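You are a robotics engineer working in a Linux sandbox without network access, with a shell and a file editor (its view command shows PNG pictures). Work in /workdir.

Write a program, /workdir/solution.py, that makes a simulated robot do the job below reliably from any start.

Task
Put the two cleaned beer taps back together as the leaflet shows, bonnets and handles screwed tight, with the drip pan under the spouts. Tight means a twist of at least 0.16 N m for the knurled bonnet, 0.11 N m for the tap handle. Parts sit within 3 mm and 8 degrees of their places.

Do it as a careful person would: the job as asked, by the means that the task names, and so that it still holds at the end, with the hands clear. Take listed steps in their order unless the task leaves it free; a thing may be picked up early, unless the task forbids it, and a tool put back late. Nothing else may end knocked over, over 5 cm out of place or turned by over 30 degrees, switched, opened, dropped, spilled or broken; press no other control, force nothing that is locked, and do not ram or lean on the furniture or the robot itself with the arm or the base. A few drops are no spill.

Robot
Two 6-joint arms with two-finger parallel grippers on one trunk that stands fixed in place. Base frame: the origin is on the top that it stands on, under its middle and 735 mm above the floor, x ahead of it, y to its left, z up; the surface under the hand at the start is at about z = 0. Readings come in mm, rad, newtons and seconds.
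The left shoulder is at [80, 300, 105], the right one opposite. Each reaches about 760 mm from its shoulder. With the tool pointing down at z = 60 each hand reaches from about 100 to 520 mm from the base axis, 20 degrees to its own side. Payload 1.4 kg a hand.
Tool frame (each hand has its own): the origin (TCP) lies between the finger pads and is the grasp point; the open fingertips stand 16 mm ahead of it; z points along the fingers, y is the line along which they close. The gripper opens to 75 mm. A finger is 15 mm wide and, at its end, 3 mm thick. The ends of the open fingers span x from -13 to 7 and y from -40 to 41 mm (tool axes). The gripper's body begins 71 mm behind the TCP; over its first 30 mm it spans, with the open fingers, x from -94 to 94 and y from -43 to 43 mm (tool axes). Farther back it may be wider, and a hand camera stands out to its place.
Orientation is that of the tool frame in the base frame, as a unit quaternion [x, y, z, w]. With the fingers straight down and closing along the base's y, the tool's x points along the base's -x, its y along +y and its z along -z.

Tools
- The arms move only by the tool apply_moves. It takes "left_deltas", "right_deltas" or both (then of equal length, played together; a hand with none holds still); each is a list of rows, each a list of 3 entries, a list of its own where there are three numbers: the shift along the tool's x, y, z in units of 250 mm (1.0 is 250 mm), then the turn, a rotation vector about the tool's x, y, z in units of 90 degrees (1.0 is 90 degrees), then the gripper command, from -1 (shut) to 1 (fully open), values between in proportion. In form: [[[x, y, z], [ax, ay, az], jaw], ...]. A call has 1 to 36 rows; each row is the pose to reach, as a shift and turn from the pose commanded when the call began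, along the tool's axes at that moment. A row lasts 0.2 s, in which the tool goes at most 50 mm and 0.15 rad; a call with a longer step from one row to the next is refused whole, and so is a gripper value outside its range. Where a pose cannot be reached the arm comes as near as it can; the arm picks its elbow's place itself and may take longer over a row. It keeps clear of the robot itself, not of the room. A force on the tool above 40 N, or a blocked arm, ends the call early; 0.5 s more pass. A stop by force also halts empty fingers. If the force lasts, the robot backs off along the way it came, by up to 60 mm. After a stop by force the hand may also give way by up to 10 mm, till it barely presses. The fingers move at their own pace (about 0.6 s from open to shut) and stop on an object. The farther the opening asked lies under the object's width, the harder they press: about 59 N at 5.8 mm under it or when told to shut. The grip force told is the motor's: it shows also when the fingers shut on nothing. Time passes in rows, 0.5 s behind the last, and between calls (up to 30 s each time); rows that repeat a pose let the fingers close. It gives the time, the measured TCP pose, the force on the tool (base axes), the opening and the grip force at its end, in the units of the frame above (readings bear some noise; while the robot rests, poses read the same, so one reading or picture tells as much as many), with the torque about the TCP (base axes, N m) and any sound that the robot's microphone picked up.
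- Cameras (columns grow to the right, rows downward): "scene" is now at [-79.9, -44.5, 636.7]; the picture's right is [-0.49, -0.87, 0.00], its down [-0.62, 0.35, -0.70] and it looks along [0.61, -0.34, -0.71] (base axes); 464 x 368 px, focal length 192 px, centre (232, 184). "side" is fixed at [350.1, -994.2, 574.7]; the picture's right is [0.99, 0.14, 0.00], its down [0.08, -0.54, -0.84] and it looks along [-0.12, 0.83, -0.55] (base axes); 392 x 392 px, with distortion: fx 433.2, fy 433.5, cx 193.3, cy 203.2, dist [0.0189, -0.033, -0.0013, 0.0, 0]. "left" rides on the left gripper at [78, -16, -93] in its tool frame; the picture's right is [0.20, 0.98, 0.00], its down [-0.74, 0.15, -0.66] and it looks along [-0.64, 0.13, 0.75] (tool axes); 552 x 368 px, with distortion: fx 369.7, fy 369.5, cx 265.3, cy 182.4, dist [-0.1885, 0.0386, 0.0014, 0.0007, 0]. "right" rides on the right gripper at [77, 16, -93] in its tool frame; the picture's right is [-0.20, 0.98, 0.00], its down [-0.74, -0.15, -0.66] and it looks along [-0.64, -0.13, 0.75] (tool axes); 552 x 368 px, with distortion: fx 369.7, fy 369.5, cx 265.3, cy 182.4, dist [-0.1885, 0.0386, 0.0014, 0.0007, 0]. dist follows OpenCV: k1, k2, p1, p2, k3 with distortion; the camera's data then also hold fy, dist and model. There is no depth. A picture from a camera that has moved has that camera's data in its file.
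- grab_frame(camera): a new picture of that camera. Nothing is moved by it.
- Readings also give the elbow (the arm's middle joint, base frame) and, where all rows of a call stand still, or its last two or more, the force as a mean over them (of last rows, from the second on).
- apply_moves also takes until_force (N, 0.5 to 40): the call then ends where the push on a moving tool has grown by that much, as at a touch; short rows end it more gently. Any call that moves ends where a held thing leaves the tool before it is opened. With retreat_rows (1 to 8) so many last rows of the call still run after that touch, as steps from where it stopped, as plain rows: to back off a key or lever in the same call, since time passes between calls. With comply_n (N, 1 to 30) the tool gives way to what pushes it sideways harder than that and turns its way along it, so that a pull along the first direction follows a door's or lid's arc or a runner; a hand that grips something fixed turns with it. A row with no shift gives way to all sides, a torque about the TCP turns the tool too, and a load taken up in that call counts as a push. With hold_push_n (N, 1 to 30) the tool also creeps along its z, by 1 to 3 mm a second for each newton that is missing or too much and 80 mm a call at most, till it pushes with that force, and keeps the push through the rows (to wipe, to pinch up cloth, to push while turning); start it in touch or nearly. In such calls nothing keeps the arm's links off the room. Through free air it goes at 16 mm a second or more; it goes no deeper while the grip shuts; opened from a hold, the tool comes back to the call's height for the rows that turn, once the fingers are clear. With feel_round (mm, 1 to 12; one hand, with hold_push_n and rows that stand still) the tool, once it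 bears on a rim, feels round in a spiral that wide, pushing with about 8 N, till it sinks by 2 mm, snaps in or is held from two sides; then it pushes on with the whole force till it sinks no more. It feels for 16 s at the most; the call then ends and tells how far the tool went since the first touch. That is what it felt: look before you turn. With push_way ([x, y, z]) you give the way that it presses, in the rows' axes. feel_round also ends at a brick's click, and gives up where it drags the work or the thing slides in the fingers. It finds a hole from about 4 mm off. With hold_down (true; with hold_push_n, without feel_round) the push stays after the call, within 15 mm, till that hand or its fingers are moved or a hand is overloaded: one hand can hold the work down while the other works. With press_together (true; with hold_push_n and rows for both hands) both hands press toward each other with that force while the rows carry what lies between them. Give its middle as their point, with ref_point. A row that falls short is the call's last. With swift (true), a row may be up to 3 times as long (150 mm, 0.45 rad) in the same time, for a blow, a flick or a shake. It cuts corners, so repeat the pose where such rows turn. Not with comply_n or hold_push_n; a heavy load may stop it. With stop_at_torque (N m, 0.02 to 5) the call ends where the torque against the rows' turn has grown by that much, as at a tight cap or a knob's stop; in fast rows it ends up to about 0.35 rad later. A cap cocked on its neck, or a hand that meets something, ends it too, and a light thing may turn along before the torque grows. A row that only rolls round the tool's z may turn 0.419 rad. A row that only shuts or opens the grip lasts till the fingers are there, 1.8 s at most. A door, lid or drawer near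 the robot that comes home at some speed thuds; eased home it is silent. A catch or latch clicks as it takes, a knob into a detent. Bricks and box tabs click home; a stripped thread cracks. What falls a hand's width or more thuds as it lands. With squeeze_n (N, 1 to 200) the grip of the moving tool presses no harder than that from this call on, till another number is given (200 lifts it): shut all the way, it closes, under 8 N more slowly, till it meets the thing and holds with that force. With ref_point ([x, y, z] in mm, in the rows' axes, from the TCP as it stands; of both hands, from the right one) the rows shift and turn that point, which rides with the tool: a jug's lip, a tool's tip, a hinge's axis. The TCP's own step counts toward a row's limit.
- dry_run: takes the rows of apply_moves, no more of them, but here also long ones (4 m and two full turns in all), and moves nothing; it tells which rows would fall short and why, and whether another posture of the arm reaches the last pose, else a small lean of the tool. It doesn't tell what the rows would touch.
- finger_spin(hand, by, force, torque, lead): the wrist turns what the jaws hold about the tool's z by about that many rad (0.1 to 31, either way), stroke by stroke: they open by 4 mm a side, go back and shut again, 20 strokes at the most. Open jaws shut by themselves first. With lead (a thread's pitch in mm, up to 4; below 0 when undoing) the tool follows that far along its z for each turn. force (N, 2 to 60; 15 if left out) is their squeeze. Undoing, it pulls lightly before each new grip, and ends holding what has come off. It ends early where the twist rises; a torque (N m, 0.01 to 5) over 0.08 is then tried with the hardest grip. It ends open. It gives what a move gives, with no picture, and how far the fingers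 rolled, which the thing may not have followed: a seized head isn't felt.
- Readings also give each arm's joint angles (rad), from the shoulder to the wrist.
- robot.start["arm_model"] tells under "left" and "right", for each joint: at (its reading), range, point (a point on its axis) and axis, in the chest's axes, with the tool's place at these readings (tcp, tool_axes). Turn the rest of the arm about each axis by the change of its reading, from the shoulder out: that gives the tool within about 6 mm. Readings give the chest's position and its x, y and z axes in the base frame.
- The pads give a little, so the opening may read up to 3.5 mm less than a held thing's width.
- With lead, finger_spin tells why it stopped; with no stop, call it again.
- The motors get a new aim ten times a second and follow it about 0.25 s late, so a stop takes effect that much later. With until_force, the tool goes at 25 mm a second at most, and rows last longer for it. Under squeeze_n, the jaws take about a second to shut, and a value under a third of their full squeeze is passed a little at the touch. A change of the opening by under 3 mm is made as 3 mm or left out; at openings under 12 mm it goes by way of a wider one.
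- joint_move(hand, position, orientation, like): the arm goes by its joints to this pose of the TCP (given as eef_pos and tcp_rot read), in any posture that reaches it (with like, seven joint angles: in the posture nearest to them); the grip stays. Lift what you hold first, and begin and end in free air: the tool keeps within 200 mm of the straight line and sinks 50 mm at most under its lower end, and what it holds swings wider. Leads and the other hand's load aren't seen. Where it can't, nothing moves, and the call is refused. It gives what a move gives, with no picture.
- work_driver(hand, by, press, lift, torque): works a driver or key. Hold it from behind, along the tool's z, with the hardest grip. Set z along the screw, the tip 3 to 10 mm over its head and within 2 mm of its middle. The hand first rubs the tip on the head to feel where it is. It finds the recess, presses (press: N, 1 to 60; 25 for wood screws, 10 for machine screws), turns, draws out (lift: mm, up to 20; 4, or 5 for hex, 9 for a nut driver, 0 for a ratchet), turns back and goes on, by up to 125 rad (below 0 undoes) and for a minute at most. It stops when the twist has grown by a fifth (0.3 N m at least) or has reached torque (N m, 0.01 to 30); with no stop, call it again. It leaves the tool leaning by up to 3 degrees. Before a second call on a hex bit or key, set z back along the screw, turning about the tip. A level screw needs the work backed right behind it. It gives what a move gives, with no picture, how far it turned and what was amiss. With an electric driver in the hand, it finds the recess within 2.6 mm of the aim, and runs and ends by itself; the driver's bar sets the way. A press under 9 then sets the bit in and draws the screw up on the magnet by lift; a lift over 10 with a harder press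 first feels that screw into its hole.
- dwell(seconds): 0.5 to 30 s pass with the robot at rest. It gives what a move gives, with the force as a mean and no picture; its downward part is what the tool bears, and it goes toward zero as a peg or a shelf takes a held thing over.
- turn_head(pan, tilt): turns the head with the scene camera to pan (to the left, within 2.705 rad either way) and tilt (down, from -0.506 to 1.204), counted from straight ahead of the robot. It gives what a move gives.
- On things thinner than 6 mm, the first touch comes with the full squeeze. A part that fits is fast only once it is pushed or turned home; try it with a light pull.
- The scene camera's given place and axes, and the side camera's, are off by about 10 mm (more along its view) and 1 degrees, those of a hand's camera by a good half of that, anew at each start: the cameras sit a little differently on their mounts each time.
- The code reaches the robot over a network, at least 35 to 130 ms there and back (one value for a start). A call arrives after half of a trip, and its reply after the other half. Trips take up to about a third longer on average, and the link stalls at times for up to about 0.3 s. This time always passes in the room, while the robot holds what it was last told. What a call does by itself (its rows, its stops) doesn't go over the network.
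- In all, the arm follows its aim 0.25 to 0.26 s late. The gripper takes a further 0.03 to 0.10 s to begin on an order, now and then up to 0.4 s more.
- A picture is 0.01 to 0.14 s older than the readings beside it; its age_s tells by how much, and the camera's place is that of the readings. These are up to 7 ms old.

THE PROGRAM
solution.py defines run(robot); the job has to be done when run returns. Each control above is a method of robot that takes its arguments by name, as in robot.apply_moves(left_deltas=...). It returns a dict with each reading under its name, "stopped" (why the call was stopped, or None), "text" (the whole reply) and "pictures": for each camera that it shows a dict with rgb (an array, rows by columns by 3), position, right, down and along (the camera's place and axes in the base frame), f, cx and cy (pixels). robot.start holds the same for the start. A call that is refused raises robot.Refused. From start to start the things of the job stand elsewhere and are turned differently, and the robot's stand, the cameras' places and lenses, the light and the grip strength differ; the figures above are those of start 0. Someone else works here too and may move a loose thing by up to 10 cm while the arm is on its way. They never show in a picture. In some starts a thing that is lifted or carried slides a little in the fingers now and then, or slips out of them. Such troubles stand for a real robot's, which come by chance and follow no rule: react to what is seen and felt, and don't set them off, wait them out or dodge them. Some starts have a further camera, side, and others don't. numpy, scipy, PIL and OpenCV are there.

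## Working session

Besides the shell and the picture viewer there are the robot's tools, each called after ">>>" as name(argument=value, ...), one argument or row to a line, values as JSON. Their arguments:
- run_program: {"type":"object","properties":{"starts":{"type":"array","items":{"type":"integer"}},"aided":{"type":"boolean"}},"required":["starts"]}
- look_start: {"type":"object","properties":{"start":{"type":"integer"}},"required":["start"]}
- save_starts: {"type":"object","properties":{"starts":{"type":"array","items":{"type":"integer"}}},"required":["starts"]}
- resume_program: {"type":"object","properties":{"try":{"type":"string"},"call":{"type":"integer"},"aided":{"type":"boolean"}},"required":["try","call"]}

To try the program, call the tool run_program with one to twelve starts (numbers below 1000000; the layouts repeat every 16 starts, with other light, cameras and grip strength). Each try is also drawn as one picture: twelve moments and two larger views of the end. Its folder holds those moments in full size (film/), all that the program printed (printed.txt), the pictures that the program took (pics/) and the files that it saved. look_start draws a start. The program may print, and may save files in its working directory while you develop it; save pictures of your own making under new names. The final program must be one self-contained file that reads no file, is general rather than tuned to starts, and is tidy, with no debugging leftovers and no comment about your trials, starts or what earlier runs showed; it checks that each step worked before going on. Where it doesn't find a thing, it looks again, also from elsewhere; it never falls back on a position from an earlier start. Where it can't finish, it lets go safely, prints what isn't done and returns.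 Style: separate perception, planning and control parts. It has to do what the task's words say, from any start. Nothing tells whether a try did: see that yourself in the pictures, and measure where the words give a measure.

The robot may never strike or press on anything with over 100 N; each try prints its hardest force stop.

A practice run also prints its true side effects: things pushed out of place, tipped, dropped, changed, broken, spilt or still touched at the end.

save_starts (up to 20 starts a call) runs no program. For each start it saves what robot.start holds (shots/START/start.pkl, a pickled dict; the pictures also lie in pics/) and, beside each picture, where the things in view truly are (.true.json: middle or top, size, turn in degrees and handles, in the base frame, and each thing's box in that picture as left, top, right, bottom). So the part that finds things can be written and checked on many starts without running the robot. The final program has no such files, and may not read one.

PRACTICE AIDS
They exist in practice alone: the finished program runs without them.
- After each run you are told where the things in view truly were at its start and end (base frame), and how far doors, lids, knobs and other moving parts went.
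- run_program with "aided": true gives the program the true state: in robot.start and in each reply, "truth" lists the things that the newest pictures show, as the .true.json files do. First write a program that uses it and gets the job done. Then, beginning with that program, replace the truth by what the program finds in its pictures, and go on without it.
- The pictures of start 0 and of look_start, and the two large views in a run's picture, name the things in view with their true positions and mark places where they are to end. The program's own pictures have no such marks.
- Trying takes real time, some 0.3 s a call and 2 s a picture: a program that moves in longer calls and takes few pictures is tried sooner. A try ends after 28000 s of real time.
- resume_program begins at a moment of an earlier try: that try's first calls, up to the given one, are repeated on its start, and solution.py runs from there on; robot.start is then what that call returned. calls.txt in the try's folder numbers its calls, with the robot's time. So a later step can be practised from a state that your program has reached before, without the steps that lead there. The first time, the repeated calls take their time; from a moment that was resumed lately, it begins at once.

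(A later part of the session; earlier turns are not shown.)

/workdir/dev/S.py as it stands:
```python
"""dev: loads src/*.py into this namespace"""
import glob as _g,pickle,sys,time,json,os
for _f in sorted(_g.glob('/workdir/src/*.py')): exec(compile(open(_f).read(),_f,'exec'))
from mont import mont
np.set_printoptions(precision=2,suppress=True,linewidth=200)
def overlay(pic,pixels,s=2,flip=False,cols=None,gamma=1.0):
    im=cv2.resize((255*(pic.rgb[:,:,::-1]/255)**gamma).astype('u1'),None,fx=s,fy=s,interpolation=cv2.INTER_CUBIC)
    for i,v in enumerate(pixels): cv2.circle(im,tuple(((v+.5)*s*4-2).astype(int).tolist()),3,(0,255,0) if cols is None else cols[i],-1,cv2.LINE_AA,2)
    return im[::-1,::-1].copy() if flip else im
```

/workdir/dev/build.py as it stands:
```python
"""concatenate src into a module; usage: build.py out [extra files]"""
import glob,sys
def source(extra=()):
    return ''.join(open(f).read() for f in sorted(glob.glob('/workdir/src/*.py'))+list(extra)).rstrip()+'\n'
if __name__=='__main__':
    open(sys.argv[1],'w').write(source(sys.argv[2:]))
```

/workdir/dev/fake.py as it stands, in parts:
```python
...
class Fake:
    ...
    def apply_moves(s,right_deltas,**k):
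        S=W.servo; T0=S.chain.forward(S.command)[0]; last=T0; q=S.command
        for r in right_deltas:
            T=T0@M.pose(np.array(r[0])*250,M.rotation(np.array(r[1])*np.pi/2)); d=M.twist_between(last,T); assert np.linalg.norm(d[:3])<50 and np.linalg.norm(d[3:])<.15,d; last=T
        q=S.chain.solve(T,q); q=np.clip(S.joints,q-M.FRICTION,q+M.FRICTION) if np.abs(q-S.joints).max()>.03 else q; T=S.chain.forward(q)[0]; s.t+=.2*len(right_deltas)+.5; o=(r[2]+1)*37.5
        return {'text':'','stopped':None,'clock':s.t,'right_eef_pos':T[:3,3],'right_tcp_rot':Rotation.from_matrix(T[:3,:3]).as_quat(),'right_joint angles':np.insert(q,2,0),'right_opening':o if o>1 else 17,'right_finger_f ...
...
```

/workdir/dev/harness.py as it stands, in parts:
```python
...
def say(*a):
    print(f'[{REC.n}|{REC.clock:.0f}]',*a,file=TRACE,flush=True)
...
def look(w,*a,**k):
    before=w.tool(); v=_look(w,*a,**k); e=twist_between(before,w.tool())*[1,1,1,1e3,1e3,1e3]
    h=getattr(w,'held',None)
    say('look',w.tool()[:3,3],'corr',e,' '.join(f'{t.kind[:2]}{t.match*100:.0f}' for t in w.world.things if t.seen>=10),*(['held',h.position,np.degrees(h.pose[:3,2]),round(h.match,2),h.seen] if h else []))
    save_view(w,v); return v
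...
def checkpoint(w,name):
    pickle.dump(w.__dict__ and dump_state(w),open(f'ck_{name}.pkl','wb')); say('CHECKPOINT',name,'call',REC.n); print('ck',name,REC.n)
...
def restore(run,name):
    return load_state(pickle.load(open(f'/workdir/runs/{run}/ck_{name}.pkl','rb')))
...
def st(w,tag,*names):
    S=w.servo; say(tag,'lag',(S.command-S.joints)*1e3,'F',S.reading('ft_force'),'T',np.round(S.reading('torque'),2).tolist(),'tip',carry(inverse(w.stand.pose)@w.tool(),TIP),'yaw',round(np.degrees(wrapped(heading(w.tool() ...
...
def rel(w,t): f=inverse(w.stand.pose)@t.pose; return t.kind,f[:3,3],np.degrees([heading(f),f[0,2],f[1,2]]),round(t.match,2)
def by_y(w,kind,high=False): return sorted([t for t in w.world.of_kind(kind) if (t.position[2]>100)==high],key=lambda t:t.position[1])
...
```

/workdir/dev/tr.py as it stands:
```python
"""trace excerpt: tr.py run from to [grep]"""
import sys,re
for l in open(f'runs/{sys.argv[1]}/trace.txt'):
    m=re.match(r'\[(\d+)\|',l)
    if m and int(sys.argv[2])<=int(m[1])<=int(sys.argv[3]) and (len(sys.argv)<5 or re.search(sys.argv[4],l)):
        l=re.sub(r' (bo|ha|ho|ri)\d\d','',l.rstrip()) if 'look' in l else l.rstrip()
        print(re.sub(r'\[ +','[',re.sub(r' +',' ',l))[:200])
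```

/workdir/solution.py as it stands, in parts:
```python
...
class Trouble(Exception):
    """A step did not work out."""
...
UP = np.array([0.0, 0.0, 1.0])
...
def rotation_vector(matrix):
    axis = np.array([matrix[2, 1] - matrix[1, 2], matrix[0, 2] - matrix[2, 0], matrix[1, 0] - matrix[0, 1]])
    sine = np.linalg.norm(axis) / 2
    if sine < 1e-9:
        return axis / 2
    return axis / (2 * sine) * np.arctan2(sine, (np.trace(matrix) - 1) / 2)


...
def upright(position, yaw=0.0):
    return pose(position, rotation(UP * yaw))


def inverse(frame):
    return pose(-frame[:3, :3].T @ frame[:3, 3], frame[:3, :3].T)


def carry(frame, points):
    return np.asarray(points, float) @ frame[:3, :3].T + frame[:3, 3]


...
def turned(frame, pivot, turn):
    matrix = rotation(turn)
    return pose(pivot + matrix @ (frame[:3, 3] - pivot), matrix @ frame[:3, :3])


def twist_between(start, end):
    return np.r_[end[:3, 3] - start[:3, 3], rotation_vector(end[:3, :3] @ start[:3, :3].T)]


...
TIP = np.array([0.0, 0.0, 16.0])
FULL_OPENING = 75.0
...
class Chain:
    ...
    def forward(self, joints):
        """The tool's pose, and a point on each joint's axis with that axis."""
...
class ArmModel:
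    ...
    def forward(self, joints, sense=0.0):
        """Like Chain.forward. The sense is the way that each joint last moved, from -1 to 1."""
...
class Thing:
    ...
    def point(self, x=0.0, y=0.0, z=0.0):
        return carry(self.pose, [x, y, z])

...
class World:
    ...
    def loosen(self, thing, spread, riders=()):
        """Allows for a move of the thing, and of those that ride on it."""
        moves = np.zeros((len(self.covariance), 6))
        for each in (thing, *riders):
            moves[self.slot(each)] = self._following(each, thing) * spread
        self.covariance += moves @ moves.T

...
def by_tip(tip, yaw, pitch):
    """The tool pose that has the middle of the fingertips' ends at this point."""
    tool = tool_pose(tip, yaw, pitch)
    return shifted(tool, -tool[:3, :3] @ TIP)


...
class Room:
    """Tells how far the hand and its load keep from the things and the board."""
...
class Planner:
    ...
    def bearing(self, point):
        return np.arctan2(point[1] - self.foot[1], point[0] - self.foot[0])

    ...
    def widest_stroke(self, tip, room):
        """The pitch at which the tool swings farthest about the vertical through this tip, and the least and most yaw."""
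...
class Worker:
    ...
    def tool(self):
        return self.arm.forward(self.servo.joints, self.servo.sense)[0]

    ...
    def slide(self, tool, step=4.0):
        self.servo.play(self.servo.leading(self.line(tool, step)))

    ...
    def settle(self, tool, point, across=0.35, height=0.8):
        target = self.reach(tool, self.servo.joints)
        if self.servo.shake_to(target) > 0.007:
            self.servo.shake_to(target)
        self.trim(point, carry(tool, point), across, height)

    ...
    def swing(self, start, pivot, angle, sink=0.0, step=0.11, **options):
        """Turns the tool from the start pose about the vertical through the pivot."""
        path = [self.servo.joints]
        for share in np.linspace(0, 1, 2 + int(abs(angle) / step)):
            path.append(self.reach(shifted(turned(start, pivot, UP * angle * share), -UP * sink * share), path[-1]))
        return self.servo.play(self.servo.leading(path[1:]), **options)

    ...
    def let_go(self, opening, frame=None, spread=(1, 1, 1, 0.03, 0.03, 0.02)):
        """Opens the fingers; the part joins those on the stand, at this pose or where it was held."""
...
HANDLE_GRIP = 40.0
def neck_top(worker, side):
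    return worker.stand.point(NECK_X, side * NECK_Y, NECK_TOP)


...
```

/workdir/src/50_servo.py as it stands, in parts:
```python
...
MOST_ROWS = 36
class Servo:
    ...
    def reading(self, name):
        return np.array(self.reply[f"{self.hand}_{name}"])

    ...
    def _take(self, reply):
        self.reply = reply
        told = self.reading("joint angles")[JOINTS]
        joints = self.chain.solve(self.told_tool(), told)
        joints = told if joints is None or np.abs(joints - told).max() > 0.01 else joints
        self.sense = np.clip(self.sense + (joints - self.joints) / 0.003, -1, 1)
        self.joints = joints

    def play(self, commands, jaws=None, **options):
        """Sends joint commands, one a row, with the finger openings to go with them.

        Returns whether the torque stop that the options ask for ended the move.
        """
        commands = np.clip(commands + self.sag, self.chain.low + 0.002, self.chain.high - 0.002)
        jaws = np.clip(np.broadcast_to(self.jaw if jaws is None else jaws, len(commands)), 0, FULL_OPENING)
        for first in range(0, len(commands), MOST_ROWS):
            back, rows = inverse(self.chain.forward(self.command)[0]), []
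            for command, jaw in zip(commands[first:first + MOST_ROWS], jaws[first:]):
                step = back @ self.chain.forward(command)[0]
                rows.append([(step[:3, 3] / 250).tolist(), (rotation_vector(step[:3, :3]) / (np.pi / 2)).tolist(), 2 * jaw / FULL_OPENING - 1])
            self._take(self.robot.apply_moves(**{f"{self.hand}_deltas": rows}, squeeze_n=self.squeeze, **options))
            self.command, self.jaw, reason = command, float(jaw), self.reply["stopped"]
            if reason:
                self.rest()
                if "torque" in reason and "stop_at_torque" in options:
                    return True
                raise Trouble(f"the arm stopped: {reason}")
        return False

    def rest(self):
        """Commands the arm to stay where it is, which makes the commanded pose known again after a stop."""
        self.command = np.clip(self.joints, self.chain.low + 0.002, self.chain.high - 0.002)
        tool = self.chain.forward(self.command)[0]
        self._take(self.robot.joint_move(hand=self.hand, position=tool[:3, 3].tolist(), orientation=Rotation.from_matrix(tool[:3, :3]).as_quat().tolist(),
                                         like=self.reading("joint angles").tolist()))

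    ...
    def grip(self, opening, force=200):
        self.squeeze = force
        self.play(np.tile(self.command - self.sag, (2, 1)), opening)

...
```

>>> resume_program(
  try="017_start2",
  call=420,
  aided=true,
)

```text
start 2: the program ran to its end; ended at 893 s after 32 calls; force stops 0; side effects: none; picture: runs/019_start2/film.png
truly, at the start (base frame, mm): tap lever middle [355.0, -100.0, 42.0], turned -90.0 degrees; bearing ring middle [280.0, -35.0, 20.0], turned -90.0 degrees; tap seal middle [280.0, -420.0, 19.0], turned -90.0 degrees; tap lever middle [355.0, -420.0, 42.0], turned 0.0 degrees; bearing ring middle [280.0, -485.0, 20.0], turned -90.0 degrees; drip pan middle [350.0, -570.0, 18.0], turned 0.0 degrees; knurled bonnet middle [360.0, -20.0, 19.0], turned -90.0 degrees; tap handle middle [440.0, -60.0, 53.0], turned -90.0 degrees; knurled bonnet middle [360.0, -500.0, 19.0], turned -90.0 degrees; tap handle middle [440.0, -460.0, 53.0], turned -90.0 degrees; wash basket middle [355.0, 302.0, 50.0], turned 0.0 degrees; tap board middle [350.0, -260.0, 13.0], turned -90.0 degrees; tap stand middle [380.0, -260.0, 77.0], turned -90.0 degrees; tap leaflet middle [656.0, 5.0, 133.0], turned -90.0 degrees; small wooden bin middle [425.0, -790.0, 38.0], turned -90.0 degrees
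truly, at the end (base frame, mm): tap lever middle [372.0, -212.0, 152.0], turned -90.0 degrees; tap lever middle [372.0, -308.0, 151.0], turned -90.0 degrees; drip pan middle [331.0, -261.0, 32.0], turned 90.0 degrees; knurled bonnet middle [360.0, -20.0, 19.0], turned -90.0 degrees; tap handle middle [440.0, -60.0, 53.0], turned -90.0 degrees; knurled bonnet middle [372.0, -308.0, 142.0], turned 174.0 degrees; tap handle middle [372.0, -308.0, 218.0], turned -97.0 degrees; wash basket middle [355.0, 302.0, 50.0], turned 0.0 degrees; tap stand middle [380.0, -260.0, 77.0], turned -90.0 degrees; tap board middle [350.0, -260.0, 13.0], turned -90.0 degrees; tap leaflet middle [656.0, 5.0, 133.0], turned -90.0 degrees
ck handle 26
ay(*rel(w,handle))
    ~~~~~~~^^^^^^^^^^^^^^^^^^^^^^^^^^^^^^^^^^^^^^^
  File "solution.py", line 1492, in swing
    return self.servo.play(self.servo.leading(path[1:]), **options)
           ~~~~~~~~~~~~~~~^^^^^^^^^^^^^^^^^^^^^^^^^^^^^^^^^^^^^^^^^
  File "solution.py", line 1277, in play
    self._take(self.robot.apply_moves(**{f"{self.hand}_deltas": rows}, squeeze_n=self.squeeze, **options))
               ~~~~~~~~~~~~~~~~~~~~~~^^^^^^^^^^^^^^^^^^^^^^^^^^^^^^^^^^^^^^^^^^^^^^^^^^^^^^^^^^^^^^^^^^^^
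  File "solution.py", line 1764, in g
    s.n+=1; r=f(**kw); s.clock=r.get('clock',s.clock); s.truth=r.get('truth',s.truth)
              ~^^^^^^
           ~~~~~~~~~~~~^^
Refused: row 2 steps farther than a row can; nothing moved

real 66 cpu 7 calls 32
```

```bash
cd /workdir && grep -v 'shake' runs/019_start2/trace.txt | sed -E "s/ (ho|ri|pa)[0-9]{2}//g; s/ +/ /g; s/\('lever', \[372.0, -212[^)]*\),? ?//; s/\.0([],])/\1/g" | cut -c1-300
```

```text
[2|836] look [ 366.5 -314.5 188.5] corr [-0.3 0.2 -0.2 -0. 1.7 0.3] st80 ha83 le66 le83 bo77
[2|836] lever [ -8.6 -47.9 132.1] [ 0.6 0.1 -0.3] 0.66
[4|840] look [ 427. -464.9 151.4] corr [ 0. -0.3 0.3 -1. -0.9 -0.6] ha80
[6|842] look [ 425.6 -464.1 101.5] corr [-1. -0.9 -0.7 0.3 3.2 -2.6] ha78
[7|848] glide err [ 3.5 -1. -0.5 -2. -9.2 4.7] F [-1.9 0.2 -1.5]
[8|848] look [ 429.2 -463.2 55.5] corr [ 1.3 0.9 0.4 -0.4 -3. 3. ] ha75
[9|852] trim 1 [0.17, -0.18, -0.18]
[10|854] grip (0, 20) 24.3 16.8
[11|854] look [ 431. -465.2 54.8] corr [-0.1 -0.1 -0.1 -0.1 0.3 -0.3] held [15.6 0.1 51.2] [-20.8 -0.3 -53.4] 0.8 120
[12|856] slide err [ 2. -1.2 6.8 -7.8 -16.4 0.1] F [-0.6 -0.5 -5.6]
[13|856] look [ 429. -464.1 68.3] corr [ 0. -0.2 0.2 -0.3 -0.6 -0.4] held [15.3 0.2 51.2] [-20.6 -0.4 -53.4] 0.81 120
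[15|862] look [ 334.9 -313.6 251.9] corr [ 0.3 0.1 0.6 0.3 -3. 0. ] st82 le70 le80 bo81 held [15.2 0.3 51.3] [-20.8 -0.5 -53.4] 0.79 119
[17|864] look [ 363.9 -314. 237.4] corr [-0.3 0.1 -0.7 0.1 3.6 0.2] st83 le70 le85 bo81 held [15.1 0.3 51.5] [-20.7 -0.5 -53.4] 0.8 119
[19|870] trim 0 [0.58, -0.06, 0.38]
[20|873] dip 3.6196192020144338 at [-11.1 -48.1 180.3] F [-2.7 -0.9 -2.1]
[21|873] look [ 362.2 -313.6 234. ] corr [-0.1 0.2 0. 0.5 0.1 0.2] st82 le74 le84 bo79 held [15. 0.2 51.8] [-20.7 -0.4 -53.4] 0.8 120
[23|879] trim 2 [-0.17, -0.17, -0.5]
[24|879] look [ 363.2 -313.4 234.4] corr [-0.1 0.3 -0.1 0.3 0.4 0.9] st83 le67 le84 bo81 held [14.9 0.1 52. ] [-20.8 -0.4 -53.4] 0.79 120
[25|884] dip 12.10124736297442 at [ -7.3 -47.7 168.9] F [-2.6 -0.1 -1.4]
[25|884] handle short 0.6371081753713383
[26|884] look [ 367.7 -313.3 223.2] corr [ 0. 0.2 0.1 0.5 -0.5 0.6] st83 le70 le82 bo80 held [17.1 -0.3 50.8] [-22.7 -0. -52.6] 0.79 120
[26|884] put lag [ 0.1 15.7 -7.2 -5.2 -0.2 -2.1] F [-2.6 -0.1 -1.4] T [-0.01, 0.03, 0.01] tip [ -5.8 -47.4 208. ] yaw -2.6 [('lever', [372, -308, 151], -90, 0, [120, 182]), ('handle', [375, -307, 221], -68, 3, [176, 265])]
[26|884] CHECKPOINT handle call 26
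[27|886] first lag [ 6. 20.5 -30.3 19.4 20.6 43.6] F [-7.5 -2.4 -7.5] T [0.03, -0.06, 0.07] tip [ -6.5 -48.8 208.8] yaw -29.5 [('lever', [372, -308, 151], -90, 0, [120, 182]), ('handle', [374, -310, 222], -95, 3, [177, 266])]
[28|886] look [ 367.6 -312.9 223.9] corr [-0.1 -0.8 -0.1 -1. 0.8 -1.7] st85 le67 bo82 held [17.1 -0.3 50.8] [-22.7 0. -52.6] 0.81 121
[29|888] grip (42,) 42.6 0.1
[30|888] look [ 369.7 -313. 225.4] corr [ 0.3 -0.2 0. 0.5 -0.6 -1.2] st85 le73 bo82 ha77
[30|888] open lag [ 4.6 10.8 -12.8 9. 10.2 5.6] F [-4.9 -1.6 -5.9] T [0.07, -0.11, 0.07] tip [ -4.5 -49.7 210.3] yaw -31.9 [('lever', [372, -308, 151], -90, 0, [120, 182]), ('handle', [372, -308, 218], -97, 0, [174, 261])]
[30|888] [ 36. -59.7 54.9]
[31|893] slide err [ 0.2 -1.1 -0.6 -7.4 6.5 -7.2] F [ 0.7 -1.5 2.7]
[32|893] Traceback (most recent call last):
 File "solution.py", line 1816, in run
 try: main(REC)
 ~~~~^^^^^
 File "solution.py", line 1846, in main
 w.swing(by_tip(tip,lo,pitch),tip,hi-lo,0,0.13); w.world.loosen(handle,(0,0,0.6,0.01,0.01,0)); w.look(); say(*rel(w,handle))
 ~~~~~~~^^^^^^^^^^^^^^^^^^^^^^^^^^^^^^^^^^^^^^^
 File "solution.py", line 1492, in swing
 return self.servo.play(self.servo.leading(path[1:]), **options)
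 ~~~~~~~~~~~~~~~^^^^^^^^^^^^^^^^^^^^^^^^^^^^^^^^^^^^^^^^^
 File "solution.py", line 1277, in play
 self._take(self.robot.apply_moves(**{f"{self.hand}_deltas": rows}, squeeze_n=self.squeeze, **options))
 ~~~~~~~~~~~~~~~~~~~~~~^^^^^^^^^^^^^^^^^^^^^^^^^^^^^^^^^^^^^^^^^^^^^^^^^^^^^^^^^^^^^^^^^^^^
 File "solution.py", line 1764, in g
 s.n+=1; r=f(**kw); s.clock=r.get('clock',s.clock); s.truth=r.get('truth',s.truth)
 ~^^^^^^
 ~~~~~~~~~~~~^^
Refused: row 2 steps farther than a row can; nothing moved
```

```bash
cd /workdir && python - <<'E'
p='src/50_servo.py'; s=open(p).read()
old=s[s.index("    def play("):s.index("    def rest(")]
new='''    def _divided(self, commands):
        """The commands, with more put between those that lie farther apart than a row may go."""
        rows, last = [], self.command
        for command in commands:
            step = twist_between(self.chain.forward(last)[0], self.chain.forward(command)[0])
            count = 1 + int(max(np.linalg.norm(step[:3]) / 45, np.linalg.norm(step[3:]) / 0.145))
            rows += [last + (command - last) * (i + 1) / count for i in range(count)]
            last = command
        return rows

    def play(self, commands, jaw=None, **options):
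        """Sends joint commands, one a row. Returns whether the torque stop that the options ask for ended the move."""
        commands = self._divided(np.clip(commands + self.sag, self.chain.low + 0.002, self.chain.high - 0.002))
        self.jaw = self.jaw if jaw is None else float(np.clip(jaw, 0, FULL_OPENING))
        for first in range(0, len(commands), MOST_ROWS):
            back, rows = inverse(self.chain.forward(self.command)[0]), []
            for command in commands[first:first + MOST_ROWS]:
                step = back @ self.chain.forward(command)[0]
                rows.append([(step[:3, 3] / 250).tolist(), (rotation_vector(step[:3, :3]) / (np.pi / 2)).tolist(), 2 * self.jaw / FULL_OPENING - 1])
            self._take(self.robot.apply_moves(**{f"{self.hand}_deltas": rows}, squeeze_n=self.squeeze, **options))
            self.command, reason = command, self.reply["stopped"]
            if reason:
                self.rest()
                if "torque" in reason and "stop_at_torque" in options:
                    return True
                raise Trouble(f"the arm stopped: {reason}")
        return False

'''
s=s.replace(old,new); open(p,'w').write(s)
E
cat > dev/e7.py <<'E'
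def main(robot):
    w=restore('019_start2','handle'); S=w.servo
    lever=by_y(w,'lever',True)[0]
    c=neck_top(w,-1); b=w.plan.bearing(c)
    handle=w.let_go(42,upright(c*[1,1,0]+UP*166),(0.5,0.5,2,0.02,0.02,1e-3)); w.look(); st(w,'open','handle','lever'); say(*rel(w,handle))
    room=Room([t for t in w.world.things if np.linalg.norm((t.position-c)[:2])>30 and t.kind!='stand'],42)
    tip=handle.point(z=HANDLE_GRIP); pitch,lo,hi=w.plan.widest_stroke(tip,room); say(np.degrees([pitch,lo,hi]))
    w.slide(by_tip(tip,lo,pitch),8)
    for n in range(24):
        tip=handle.point(z=HANDLE_GRIP)
        w.swing(by_tip(tip,lo,pitch),tip,hi-lo,0,0.12); w.world.loosen(handle,(0,0,0.6,0.01,0.01,0)); w.look(); say(*rel(w,handle))
        tip=handle.point(z=HANDLE_GRIP); start=by_tip(tip,hi,pitch); say('off',tip-carry(w.tool(),TIP))
        if np.linalg.norm((tip-carry(w.tool(),TIP))[:2])>1.5: w.settle(start,TIP,1,1.5)
        S.grip(0,20); checkpoint(w,f'g{n}') if n>3 else 0
        r=w.swing(start,tip,lo-hi,0.4,0.11,stop_at_torque=0.15); st(w,f'turned {n} {r}','handle','lever')
        if r or S.reading('torque')[2]>0.33: break
        S.grip(42)
    checkpoint(w,'htight')
    S.grip(42); w.look(); say(*rel(w,handle))
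E
python dev/build.py solution.py dev/harness.py dev/e7.py; cat > dev/t.sh <<'E'
#!/bin/bash
# t.sh run [from to [regex]]
python /workdir/dev/tr.py $1 ${2:-0} ${3:-99999} "${4:-.}" | grep -v ' shake' | sed -E "s/\.0([],])/\1/g" | cut -c1-${W:-260}
E
chmod +x dev/t.sh; sed -i 's/\[:200\])/[:600])/' dev/tr.py
```

```text
(no output)
```

>>> resume_program(
  try="019_start2",
  call=446,
  aided=true,
)

```text
start 2: the program ran to its end; ended at 1018 s after 55 calls; force stops 0; side effects: none; picture: runs/020_start2/film.png
truly, at the start (base frame, mm): tap lever middle [355.0, -100.0, 42.0], turned -90.0 degrees; bearing ring middle [280.0, -35.0, 20.0], turned -90.0 degrees; tap seal middle [280.0, -420.0, 19.0], turned -90.0 degrees; tap lever middle [355.0, -420.0, 42.0], turned 0.0 degrees; bearing ring middle [280.0, -485.0, 20.0], turned -90.0 degrees; drip pan middle [350.0, -570.0, 18.0], turned 0.0 degrees; knurled bonnet middle [360.0, -20.0, 19.0], turned -90.0 degrees; tap handle middle [440.0, -60.0, 53.0], turned -90.0 degrees; knurled bonnet middle [360.0, -500.0, 19.0], turned -90.0 degrees; tap handle middle [440.0, -460.0, 53.0], turned -90.0 degrees; wash basket middle [355.0, 302.0, 50.0], turned 0.0 degrees; tap board middle [350.0, -260.0, 13.0], turned -90.0 degrees; tap stand middle [380.0, -260.0, 77.0], turned -90.0 degrees; tap leaflet middle [656.0, 5.0, 133.0], turned -90.0 degrees; small wooden bin middle [425.0, -790.0, 38.0], turned -90.0 degrees
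truly, at the end (base frame, mm): tap lever middle [372.0, -212.0, 152.0], turned -90.0 degrees; bearing ring middle [372.0, -212.0, 146.0], turned -118.0 degrees; tap lever middle [372.0, -308.0, 151.0], turned -91.0 degrees; bearing ring middle [372.0, -308.0, 145.0], turned -52.0 degrees; drip pan middle [331.0, -261.0, 32.0], turned 90.0 degrees; knurled bonnet middle [360.0, -20.0, 19.0], turned -90.0 degrees; tap handle middle [440.0, -60.0, 53.0], turned -90.0 degrees; knurled bonnet middle [372.0, -308.0, 142.0], turned 174.0 degrees; tap handle middle [372.0, -308.0, 215.0], turned -71.0 degrees; wash basket middle [355.0, 302.0, 50.0], turned 0.0 degrees; tap stand middle [380.0, -260.0, 77.0], turned -90.0 degrees; tap board middle [350.0, -260.0, 13.0], turned -90.0 degrees; tap leaflet middle [656.0, 5.0, 133.0], turned -90.0 degrees
ck g4 34
ck g5 40
ck g6 46
ck g7 51
ck htight 53
real 171 cpu 2 calls 55
```

```bash
cd /workdir && W=330 dev/t.sh 020_start2 | sed -E "s/\('lever', \[372, -212[^)]*\),? ?//" | grep -v -e 'grip (42' -e CHECK
```

```text
[2|885] look [367.7 -313.1 223.3] corr [-0.1 0.1 -0.1 0.3 0.6 0.4] st83 le78 le82
[2|885] open lag [-1. 13.7 -3.9 -8.5 -0.2 -1.1] F [-2.3 1.2 -1.6] T [0, 0.07, 0.01] tip [-5.8 -47.2 208.1] yaw -2.5 [('lever', [372, -308, 151], -90, 0, [120, 182]), ('handle', [372, -308, 218], -68, 0, [174, 261])]
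[2|885] handle [-8.9 -47.9 165.4] [0.7 -0.8 -0.2] 0.77
[2|885] [28. -54.2 48.9]
[3|890] slide err [-1.5 -0.8 -1.8 -9.2 9.5 -17.3] F [-6.9 -3.6 -5.4]
[5|894] look [366.9 -319.2 221.2] corr [0.1 0.4 0.2 -0.7 -0.5 1.6] st76 le75 le74
[5|894] handle [-8.5 -48. 165.1] [0.7 -0.9 -0.5] 0.77
[5|894] off [-2.1 -1. -1.8]
[7|901] trim 0 [-0.31, -0.41, -0.7]
[8|903] grip (0, 20) 23.6 16.3
[9|908] turned 0 False lag [7. 20.9 -27.3 25.7 29.7 49.7] F [-6. -1.8 -0.6] T [0.05, -0.07, 0.1] tip [-9.5 -46.9 205.2] yaw -52.2 [('lever', [372, -308, 151], -90, 0, [120, 182]), ('handle', [372, -308, 218], -169, 0, [174, 261])]
[12|913] look [367.3 -320.8 220.3] corr [0.6 -0.4 0.2 -0.3 -2.2 -1.9] st73 le81 le71
[12|913] handle [-8.6 -48.1 164.9] [0.7 -1. -0.7] 0.78
[12|913] off [-2.7 0.6 -1.1]
[13|917] trim 0 [0.48, -0.16, -0.72]
[14|919] grip (0, 20) 24.3 16.6
[15|923] turned 1 False lag [6.6 18. -22.6 23.4 30.6 47.5] F [-6.4 -1.5 -0.1] T [0.11, -0.07, 0.13] tip [-8.8 -46.6 205. ] yaw -52.3 [('lever', [372, -308, 151], -90, 0, [120, 182]), ('handle', [372, -308, 217], 88, 0, [174, 261])]
[18|928] look [367.4 -320.7 219.9] corr [0. 0.1 -0. -0.1 0.2 0.6] st74 le79 le71
[18|928] handle [-8.5 -48.1 164.7] [0.7 -1.3 -0.7] 0.78
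[18|928] off [-2.9 0.5 -0.9]
[19|932] trim 0 [-0.23, -0.15, 0.07]
[20|934] grip (0, 20) 24.3 16.1
[21|938] turned 2 False lag [5.2 19.7 -27.7 27.1 31.9 46. ] F [-6.2 -2.1 -0.3] T [0.09, 0.02, 0.1] tip [-9. -46. 204.] yaw -52.3 [('lever', [372, -308, 151], -90, 0, [120, 182]), ('handle', [372, -308, 217], -14, 0, [173, 260])]
[24|943] look [367.4 -320.9 219.2] corr [0.1 -0.1 -0.3 0.1 0.7 -0.4] st74 le78 le71
[24|943] handle [-8.6 -48.1 164.4] [0.7 -1.4 -0.8] 0.79
[24|943] off [-3. 0.6 -0.4]
[26|950] trim 1 [0.4, -0.2, -0.01]
[27|952] grip (0, 20) 24.3 16.6
[28|956] turned 3 False lag [3.9 17.6 -25.2 23.8 34.3 51. ] F [-6.4 -1.5 -0.5] T [0, 0.01, 0.13] tip [-9.5 -45.7 203.6] yaw -51.9 [('lever', [372, -308, 151], -90, 0, [120, 182]), ('handle', [372, -308, 217], -116, 0, [173, 260])]
[31|961] look [367.3 -321.2 219.5] corr [0.2 -0. 0.3 0.3 -1.3 -0.8] st74 le81 le72
[31|961] handle [-8.6 -48.1 164. ] [0.7 -1.3 -0.9] 0.77
[31|961] off [-2.9 0.9 -1.2]
[33|968] trim 0 [0.1, -0.63, 0.43]
[34|970] grip (0, 20) 25.1 16.4
[35|975] turned 4 False lag [5.6 12. -17.4 15.4 29. 20.8] F [-5.8 -2.4 -1.3] T [0.01, 0.02, 0.16] tip [-9.6 -46.6 203. ] yaw -53.7 [('lever', [372, -308, 151], -91, 0, [120, 182]), ('handle', [372, -308, 216], 141, 0, [173, 260])]
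[38|980] look [365.7 -321.2 218.1] corr [-0.2 0.3 -0.1 -0.2 0.7 1.8] st74 le76 le75
[38|980] handle [-8.6 -48.2 163.7] [0.7 -1.4 -0.8] 0.78
[38|980] off [-1.3 0.8 -0. ]
[39|984] trim 0 [-0.26, -0, 0.58]
[40|986] grip (0, 20) 25.5 17.2
[41|991] turned 5 False lag [3.5 11.8 -17.8 18.2 34.5 43.5] F [-6.7 -1.7 -0.8] T [0.1, -0.02, 0.11] tip [-9.8 -45.5 202.5] yaw -52.2 [('lever', [372, -308, 151], -91, 0, [120, 182]), ('handle', [372, -308, 216], 40, 0, [172, 259])]
[44|996] look [366.2 -321.5 218.1] corr [0.1 0. 0.2 0.2 -0.8 0.1] st73 le75 le74
[44|996] handle [-8.6 -48.2 163.3] [0.7 -1.5 -0.7] 0.77
[44|996] off [-1.8 1.3 -0.4]
[45|1000] trim 0 [0.9, 0.16, -0.01]
[46|1002] grip (0, 20) 25.5 17.3
[47|1007] turned 6 False lag [3.5 15.4 -19. 19.9 34.3 45.9] F [-6.7 -2. -0.2] T [0.08, -0.05, 0.1] tip [-10. -45.4 202.8] yaw -52.2 [('lever', [372, -308, 151], -91, 0, [120, 182]), ('handle', [372, -308, 215], -63, 0, [172, 259])]
[50|1012] look [365.3 -320.7 217.1] corr [-0.3 0.1 -0.3 0. 2.1 0.7] st73 le76 le72
[50|1012] handle [-8.6 -48.2 163. ] [0.7 -1.5 -0.8] 0.78
[50|1012] off [-0.8 0.3 0.3]
[51|1014] grip (0, 20) 23.9 17.0
[52|1016] !! apply_moves ['stopped in row 4 (right hand): the torque grew by the amount asked; the commanded pose is now the measured one']
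[53|1017] turned 7 True lag [-0.1 -1.8 2.4 -3.5 3.6 10.9] F [0.9 -1.6 0.6] T [0.24, 0.16, 0.09] tip [-9. -48.8 203.3] yaw 42.8 [('lever', [372, -308, 151], -91, 0, [120, 182]), ('handle', [372, -308, 215], -71, 0, [172, 259])]
[55|1018] look [364.2 -320.2 217.5] corr [-0.1 -0.3 -0. -0.9 0.2 1.1] st74 le68 le75
[55|1018] handle [-8.6 -48.2 162.9] [0.7 -1.3 -0.6] 0.76
```

```bash
cd /workdir; cat > dev/e8.py <<'E'
def main(robot):
    w=restore('020_start2','htight'); S=w.servo
    c=neck_top(w,-1); start=w.tool(); a=0
    for force,steps in ((20,7),(35,6),(200,8)):
        S.grip(0,force)
        for i in range(steps):
            w.swing(turned(start,c,-UP*a),c,-0.06,0,0.06); a+=0.06; st(w,f'f{force} a{a:.2f}','handle','lever')
    S.grip(42); w.look(); st(w,'open','handle','lever','bonnet')
E
python dev/build.py solution.py dev/harness.py dev/e8.py
```

```text
(no output)
```

>>> resume_program(
  try="020_start2",
  call=499,
  aided=true,
)

```text
start 2: the program ran to its end; ended at 1047 s after 26 calls; force stops 0; side effects: none; picture: runs/021_start2/film.png
truly, at the start (base frame, mm): tap lever middle [355.0, -100.0, 42.0], turned -90.0 degrees; bearing ring middle [280.0, -35.0, 20.0], turned -90.0 degrees; tap seal middle [280.0, -420.0, 19.0], turned -90.0 degrees; tap lever middle [355.0, -420.0, 42.0], turned 0.0 degrees; bearing ring middle [280.0, -485.0, 20.0], turned -90.0 degrees; drip pan middle [350.0, -570.0, 18.0], turned 0.0 degrees; knurled bonnet middle [360.0, -20.0, 19.0], turned -90.0 degrees; tap handle middle [440.0, -60.0, 53.0], turned -90.0 degrees; knurled bonnet middle [360.0, -500.0, 19.0], turned -90.0 degrees; tap handle middle [440.0, -460.0, 53.0], turned -90.0 degrees; wash basket middle [355.0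, 302.0, 50.0], turned 0.0 degrees; tap board middle [350.0, -260.0, 13.0], turned -90.0 degrees; tap stand middle [380.0, -260.0, 77.0], turned -90.0 degrees; tap leaflet middle [656.0, 5.0, 133.0], turned -90.0 degrees; small wooden bin middle [425.0, -790.0, 38.0], turned -90.0 degrees
truly, at the end (base frame, mm): tap lever middle [372.0, -308.0, 151.0], turned -91.0 degrees; bearing ring middle [372.0, -308.0, 145.0], turned -52.0 degrees; drip pan middle [331.0, -261.0, 32.0], turned 90.0 degrees; knurled bonnet middle [360.0, -20.0, 19.0], turned -90.0 degrees; tap handle middle [440.0, -60.0, 53.0], turned -90.0 degrees; knurled bonnet middle [372.0, -308.0, 142.0], turned 174.0 degrees; tap handle middle [372.0, -308.0, 215.0], turned -144.0 degrees; wash basket middle [355.0, 302.0, 50.0], turned 0.0 degrees; tap stand middle [380.0, -260.0, 77.0], turned -90.0 degrees; tap board middle [350.0, -260.0, 13.0], turned -90.0 degrees; tap leaflet middle [656.0, 5.0, 133.0], turned -90.0 degrees
real 67 cpu 1 calls 26
```

```bash
cd /workdir && W=330 dev/t.sh 021_start2 | sed -E "s/\('lever', \[372, -212[^)]*\),? ?//" | grep -v -e 'grip (42' -e CHECK
```

```text
[1|1018] grip (0, 20) 23.9 17.5
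[2|1019] f20 a0.06 lag [4.5 -19.9 16.2 -18. 16.7 21.8] F [6.2 -3. 6.3] T [0.03, 0.12, 0.14] tip [-9.1 -48.4 203.2] yaw 39.8 [('lever', [372, -308, 151], -91, 0, [120, 182]), ('handle', [372, -308, 215], -74, 0, [172, 259])]
[3|1020] f20 a0.12 lag [6.2 -20. 16.5 -17.8 19.6 22. ] F [6. -2.6 5.8] T [-0.01, 0.09, 0.11] tip [-9.1 -48.4 203.4] yaw 36.3 [('lever', [372, -308, 151], -91, 0, [120, 182]), ('handle', [372, -308, 215], -77, 0, [172, 259])]
[4|1021] f20 a0.18 lag [6.6 -23.1 21. -21.7 21.2 22.3] F [5.3 -1.9 5.3] T [0.04, 0.03, 0.1] tip [-9.1 -48.3 203.5] yaw 32.8 [('lever', [372, -308, 151], -91, 0, [120, 182]), ('handle', [372, -308, 215], -81, 0, [172, 259])]
[5|1022] f20 a0.24 lag [5.9 -17.9 13.5 -13.9 20.6 19.1] F [6.6 -3. 6.1] T [0.12, 0.14, 0.13] tip [-9. -48.1 203.3] yaw 29.3 [('lever', [372, -308, 151], -91, 0, [120, 182]), ('handle', [372, -308, 215], -85, 0, [172, 259])]
[6|1024] f20 a0.30 lag [4.7 -18.7 14.7 -14.7 17.8 16.9] F [4.9 -2.7 6.1] T [0.05, 0.09, 0.11] tip [-9.1 -48.1 203.3] yaw 25.8 [('lever', [372, -308, 151], -91, 0, [120, 182]), ('handle', [372, -308, 215], -88, 0, [172, 259])]
[7|1025] f20 a0.36 lag [6.7 -21.8 19.4 -19.9 20.7 19.9] F [5.6 -2.1 5.5] T [0.02, 0.09, 0.11] tip [-9.3 -48.2 203.4] yaw 22.4 [('lever', [372, -308, 151], -91, 0, [120, 182]), ('handle', [372, -308, 215], -91, 0, [172, 259])]
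[8|1026] f20 a0.42 lag [8.1 -18.2 15.1 -16.4 24. 25.8] F [5.9 -2.6 6.2] T [0.04, 0.15, 0.09] tip [-9.5 -48.3 203.5] yaw 19.3 [('lever', [372, -308, 151], -91, 0, [120, 182]), ('handle', [372, -308, 215], -95, 0, [172, 259])]
[9|1027] grip (0, 35) 23.6 32.7
[10|1028] f35 a0.48 lag [7.8 -21.5 18.5 -18.1 23.1 21. ] F [5.4 -2.9 4.8] T [0.1, -0.03, 0.13] tip [-9.1 -48.2 203.4] yaw 15.6 [('lever', [372, -308, 151], -91, 0, [120, 182]), ('handle', [372, -308, 215], -98, 0, [172, 259])]
[11|1030] f35 a0.54 lag [6.1 -19.9 16. -16. 20.8 17.6] F [5.1 -2.6 5.6] T [0.08, 0, 0.14] tip [-9.3 -47.8 203.2] yaw 12.0 [('lever', [372, -308, 151], -91, 0, [120, 182]), ('handle', [372, -308, 215], -102, 0, [172, 259])]
[12|1031] f35 a0.60 lag [5.9 -13.6 8.5 -9.2 20.2 17.3] F [6.1 -2.6 6. ] T [0.09, 0.22, 0.14] tip [-9.5 -47.8 203.1] yaw 8.6 [('lever', [372, -308, 151], -91, 0, [120, 182]), ('handle', [372, -308, 215], -105, 0, [172, 259])]
[13|1032] f35 a0.66 lag [8.8 -15.3 11.5 -11.4 24.2 19.4] F [6. -1.7 5.6] T [0.05, 0.09, 0.12] tip [-9.5 -48.1 203.4] yaw 5.1 [('lever', [372, -308, 151], -91, 0, [120, 182]), ('handle', [372, -308, 215], -109, 0, [172, 259])]
[14|1033] f35 a0.72 lag [8.2 -17.9 -1.8 -14.6 23.2 21.5] F [2.2 -2. 0.1] T [0.02, -0.01, 0.13] tip [-9.5 -48.1 203.5] yaw 1.9 [('lever', [372, -308, 151], -91, 0, [120, 182]), ('handle', [372, -308, 215], -112, 0, [172, 259])]
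[15|1034] f35 a0.78 lag [6.7 -1. -4.4 2.7 21.5 20.6] F [0.1 -1.5 -0.1] T [0.13, -0.08, 0.12] tip [-9.4 -47.9 203.1] yaw -1.5 [('lever', [372, -308, 151], -91, 0, [120, 182]), ('handle', [372, -308, 215], -116, 0, [172, 259])]
[16|1036] grip (0, 200) 23.6 56.0
[17|1037] f200 a0.84 lag [4.4 15.4 -21.9 18.7 17.8 13.2] F [-6.7 -2.1 -1.6] T [0.22, -0.25, 0.14] tip [-9.3 -47.4 203.2] yaw -5.3 [('lever', [372, -308, 151], -91, 0, [120, 182]), ('handle', [372, -308, 215], -119, 0, [172, 259])]
[18|1038] f200 a0.90 lag [5.7 12.3 -18.1 15.2 19.9 16.1] F [-6.7 -2.1 -0.5] T [0.14, -0.31, 0.1] tip [-9.2 -47.5 203.5] yaw -8.7 [('lever', [372, -308, 151], -91, 0, [120, 182]), ('handle', [372, -308, 215], -123, 0, [172, 259])]
[19|1039] f200 a0.96 lag [7.3 14.1 -20.9 18.2 23.3 16.9] F [-5.9 -1.5 -1.2] T [0.08, -0.35, 0.14] tip [-9.1 -47.4 203.3] yaw -12.2 [('lever', [372, -308, 151], -91, 0, [120, 182]), ('handle', [372, -308, 215], -126, 0, [172, 259])]
[20|1040] f200 a1.02 lag [7.2 15.2 -21.4 18. 24.4 18.4] F [-6. -1.7 -0.8] T [0.1, -0.23, 0.11] tip [-9.4 -47.2 203.4] yaw -15.5 [('lever', [372, -308, 151], -91, 0, [120, 182]), ('handle', [372, -308, 215], -130, 0, [172, 259])]
[21|1042] f200 a1.08 lag [6.5 15.2 -21.3 18.4 22.7 17.5] F [-6.6 -1.4 -1.6] T [0.11, -0.31, 0.12] tip [-9.3 -47.2 203.4] yaw -19.0 [('lever', [372, -308, 151], -91, 0, [120, 182]), ('handle', [372, -308, 215], -133, 0, [172, 259])]
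[22|1043] f200 a1.14 lag [6.4 16.1 -22.8 20.1 22.9 16.7] F [-5.5 -1.9 -1.3] T [0.16, -0.29, 0.14] tip [-9.3 -47. 203.3] yaw -22.5 [('lever', [372, -308, 151], -91, 0, [120, 182]), ('handle', [372, -308, 215], -137, 0, [172, 259])]
[23|1044] f200 a1.20 lag [7.3 15.3 -22.1 19.7 23.2 14.1] F [-6.8 -2. -1.4] T [0.07, -0.38, 0.12] tip [-9.1 -47. 203.2] yaw -26.1 [('lever', [372, -308, 151], -91, 0, [120, 182]), ('handle', [372, -308, 215], -140, 0, [172, 259])]
[24|1045] f200 a1.26 lag [5.7 13.8 -20.8 19. 21.5 13.5] F [-6.1 -1.3 -2.2] T [0.14, -0.45, 0.11] tip [-8.9 -46.7 203.1] yaw -29.5 [('lever', [372, -308, 151], -91, 0, [120, 182]), ('handle', [372, -308, 215], -144, 0, [172, 259])]
[26|1046] look [363.7 -311. 216.6] corr [-0.1 -1.1 0.1 -0.8 0.2 -3.2] st84 le58
[26|1046] open lag [5.1 6.3 -15.2 11.7 13.7 4.9] F [-5.8 -1.4 -6.9] T [0.07, -0.1, 0.01] tip [-9. -48.8 202.4] yaw -30.1 [('lever', [372, -308, 151], -91, 0, [120, 182]), ('bonnet', [372, -308, 142], 174, 0, [132, 152]), ('handle', [372, -308, 215], -144, 0, [172, 259])]
```

```bash
cd /workdir; dev/t.sh 014_start2 60 140 'look|CHECK|seal' | cut -c1-170 | tail -32; ls runs/014_start2/view*.pkl | tr '\n' ' ' | sed 's/runs\/014_start2\/view//g; s/.pkl//g'
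```

```text
[62|102] CHECKPOINT laid call 62
[64|103] look [264.7 -263. 71.5] corr [0.3 0.3 0.5 0.5 -1.7 0.3] st74 se78 pa81
[70|120] look [270.7 -265. 85.6] corr [-0.1 -0.4 -0.3 -0.9 0.8 -1.3] st75 se79 pa76
[70|120] CHECKPOINT pan call 70
[72|127] look [271.3 -423.2 81.3] corr [-0.8 0.2 0.1 1.9 0.5 -1.4] st74 se82 pa83
[74|129] look [271. -422. 36.9] corr [0.4 -0.1 0.2 -1.4 -1.1 2.8] st74 se82 pa82
[76|132] look [275.7 -424.9 24.1] corr [0.4 0. -0.3 -0.3 -1.1 1.1] st73 se80
[83|148] look [276.2 -424.9 24.1] corr [0.2 -0.2 -0.1 -0.7 -1.1 -0.3] st76 held [-0.2 -0. 16.4] [-3.5 0.1 -57.2] 0.78 81
[85|150] look [275.6 -424.7 41.9] corr [0.1 -0. -0. -0.2 -0.3 0.5] st70 pa82 held [-0.2 -0. 16.4] [-3.4 0.1 -57.2] 0.79 80
[87|153] look [338.8 -313.8 182.5] corr [0.2 -0.5 -0. 0.1 -0. -1.6] st76 pa49 held [-0.2 -0. 16.4] [-3.5 0.1 -57.2] 0.78 81
[89|155] look [365.7 -314.6 163.1] corr [-0.7 0.3 -0.5 0.1 4.3 0.3] st78 held [-0. -0. 16.3] [-3.8 0. -57.2] 0.74 80
[96|172] look [369.5 -314.7 154.6] corr [0.5 -0.1 0.2 -0.9 -2.3 0.7] st77 held [-0. 0. 16.2] [-3.8 0. -57.2] 0.68 80
[103|189] look [368.2 -315. 152.7] corr [0. -0.5 0.2 -0.2 -0.6 -1.7] st78 held [0. -0. 16.1] [-3.7 0. -57.2] 0.69 80
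[106|192] look [397.8 -316.1 174.1] corr [-0.2 0.6 -0.2 -0.6 1.7 0.9] st76 se74
[106|192] CHECKPOINT seal-1 call 106
[108|199] look [278. -107.4 82. ] corr [-0. -0.9 0.7 -0.6 -1.1 -1.8] st68 se83 pa77
[110|200] look [275.7 -110.2 36.9] corr [-0.2 -0.2 -0.6 -1.7 2.5 1.4] st65 se82
[112|204] look [279.6 -106.6 26.2] corr [-0. -0.2 0.1 -0.5 0.5 -0.2] st58 se80
[116|212] look [279.4 -106.1 25.5] corr [0.2 -0.1 0. 0.3 -0.2 -0.2] st58 held [-0.1 -0.1 17. ] [-4.5 0.3 -57.1] 0.75 79
[118|214] look [278.2 -106.9 42.4] corr [0. 0. -0.5 -0.3 0.4 0.4] st64 held [-0.1 -0.1 16.9] [-4.3 0.2 -57.1] 0.71 78
[120|217] look [338.7 -226.4 183.5] corr [-0. 1.2 0.4 1.5 -1.8 2.3] st75 pa60 se84 held [-0. -0.1 16.9] [-4.5 0.1 -57.1] 0.75 78
[122|219] look [367.7 -219.1 163.4] corr [0.1 -0.7 -0.3 -1.2 0.8 -0.5] st76 se84 held [0.1 -0.1 16.7] [-4.6 0.1 -57.1] 0.74 76
[128|233] look [368.9 -218.8 155.3] corr [-0.1 0.4 0.2 1.5 -0.3 0.5] st78 se84 held [0.2 -0.1 16.6] [-4.6 -0. -57.1] 0.76 76
[135|250] look [369.5 -218.6 152.9] corr [-0.1 -0.2 -0. -0.3 0.2 -0.2] st77 se84 held [0.3 -0.1 16.5] [-4.5 -0.1 -57.1] 0.76 76
[138|253] look [398.4 -208.3 178.8] corr [-0.1 0.4 0.2 0.9 -0. 0.5] st76 se27
[138|253] CHECKPOINT seal1 call 138
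[140|255] look [351.7 -108.8 127. ] corr [0.3 -0.1 -0.9 -1.3 0.9 -0.5] st65 le75
0009 0011 0013 0015 0017 0019 0021 0023 0025 0027 0029 0031 0033 0035 0037 0039 0041 0048 0050 0053 0057 0059 0064 0070 0072 0074 0076 0083 0085 0087 0089 0096 0103 0106 0108 0110 0112 0116 0118 0120 0122 0128 0135 0138 0140 0142 0144 0148 0150 0152 0154 0156 
```

```bash
cd /workdir && PYTHONPATH=$PYTHONPATH:dev python dev/sv.py 015_start2 4 2.2 42,44,88,90 '[190,200,390,368]' plain && cp tmp/m.png tmp/m1.png; PYTHONPATH=$PYTHONPATH:dev python dev/sv.py 014_start2 3 0.8 70,106,138 all; python -c "
import cv2,numpy as np
a=cv2.imread('tmp/m1.png');b=cv2.imread('tmp/m.png');w=max(a.shape[1],b.shape[1]);p=lambda x:np.pad(x,((0,0),(0,w-x.shape[1]),(0,0)));cv2.imwrite('tmp/m.png',np.vstack([p(a),p(b)]))"
```

```text
(no output)
```

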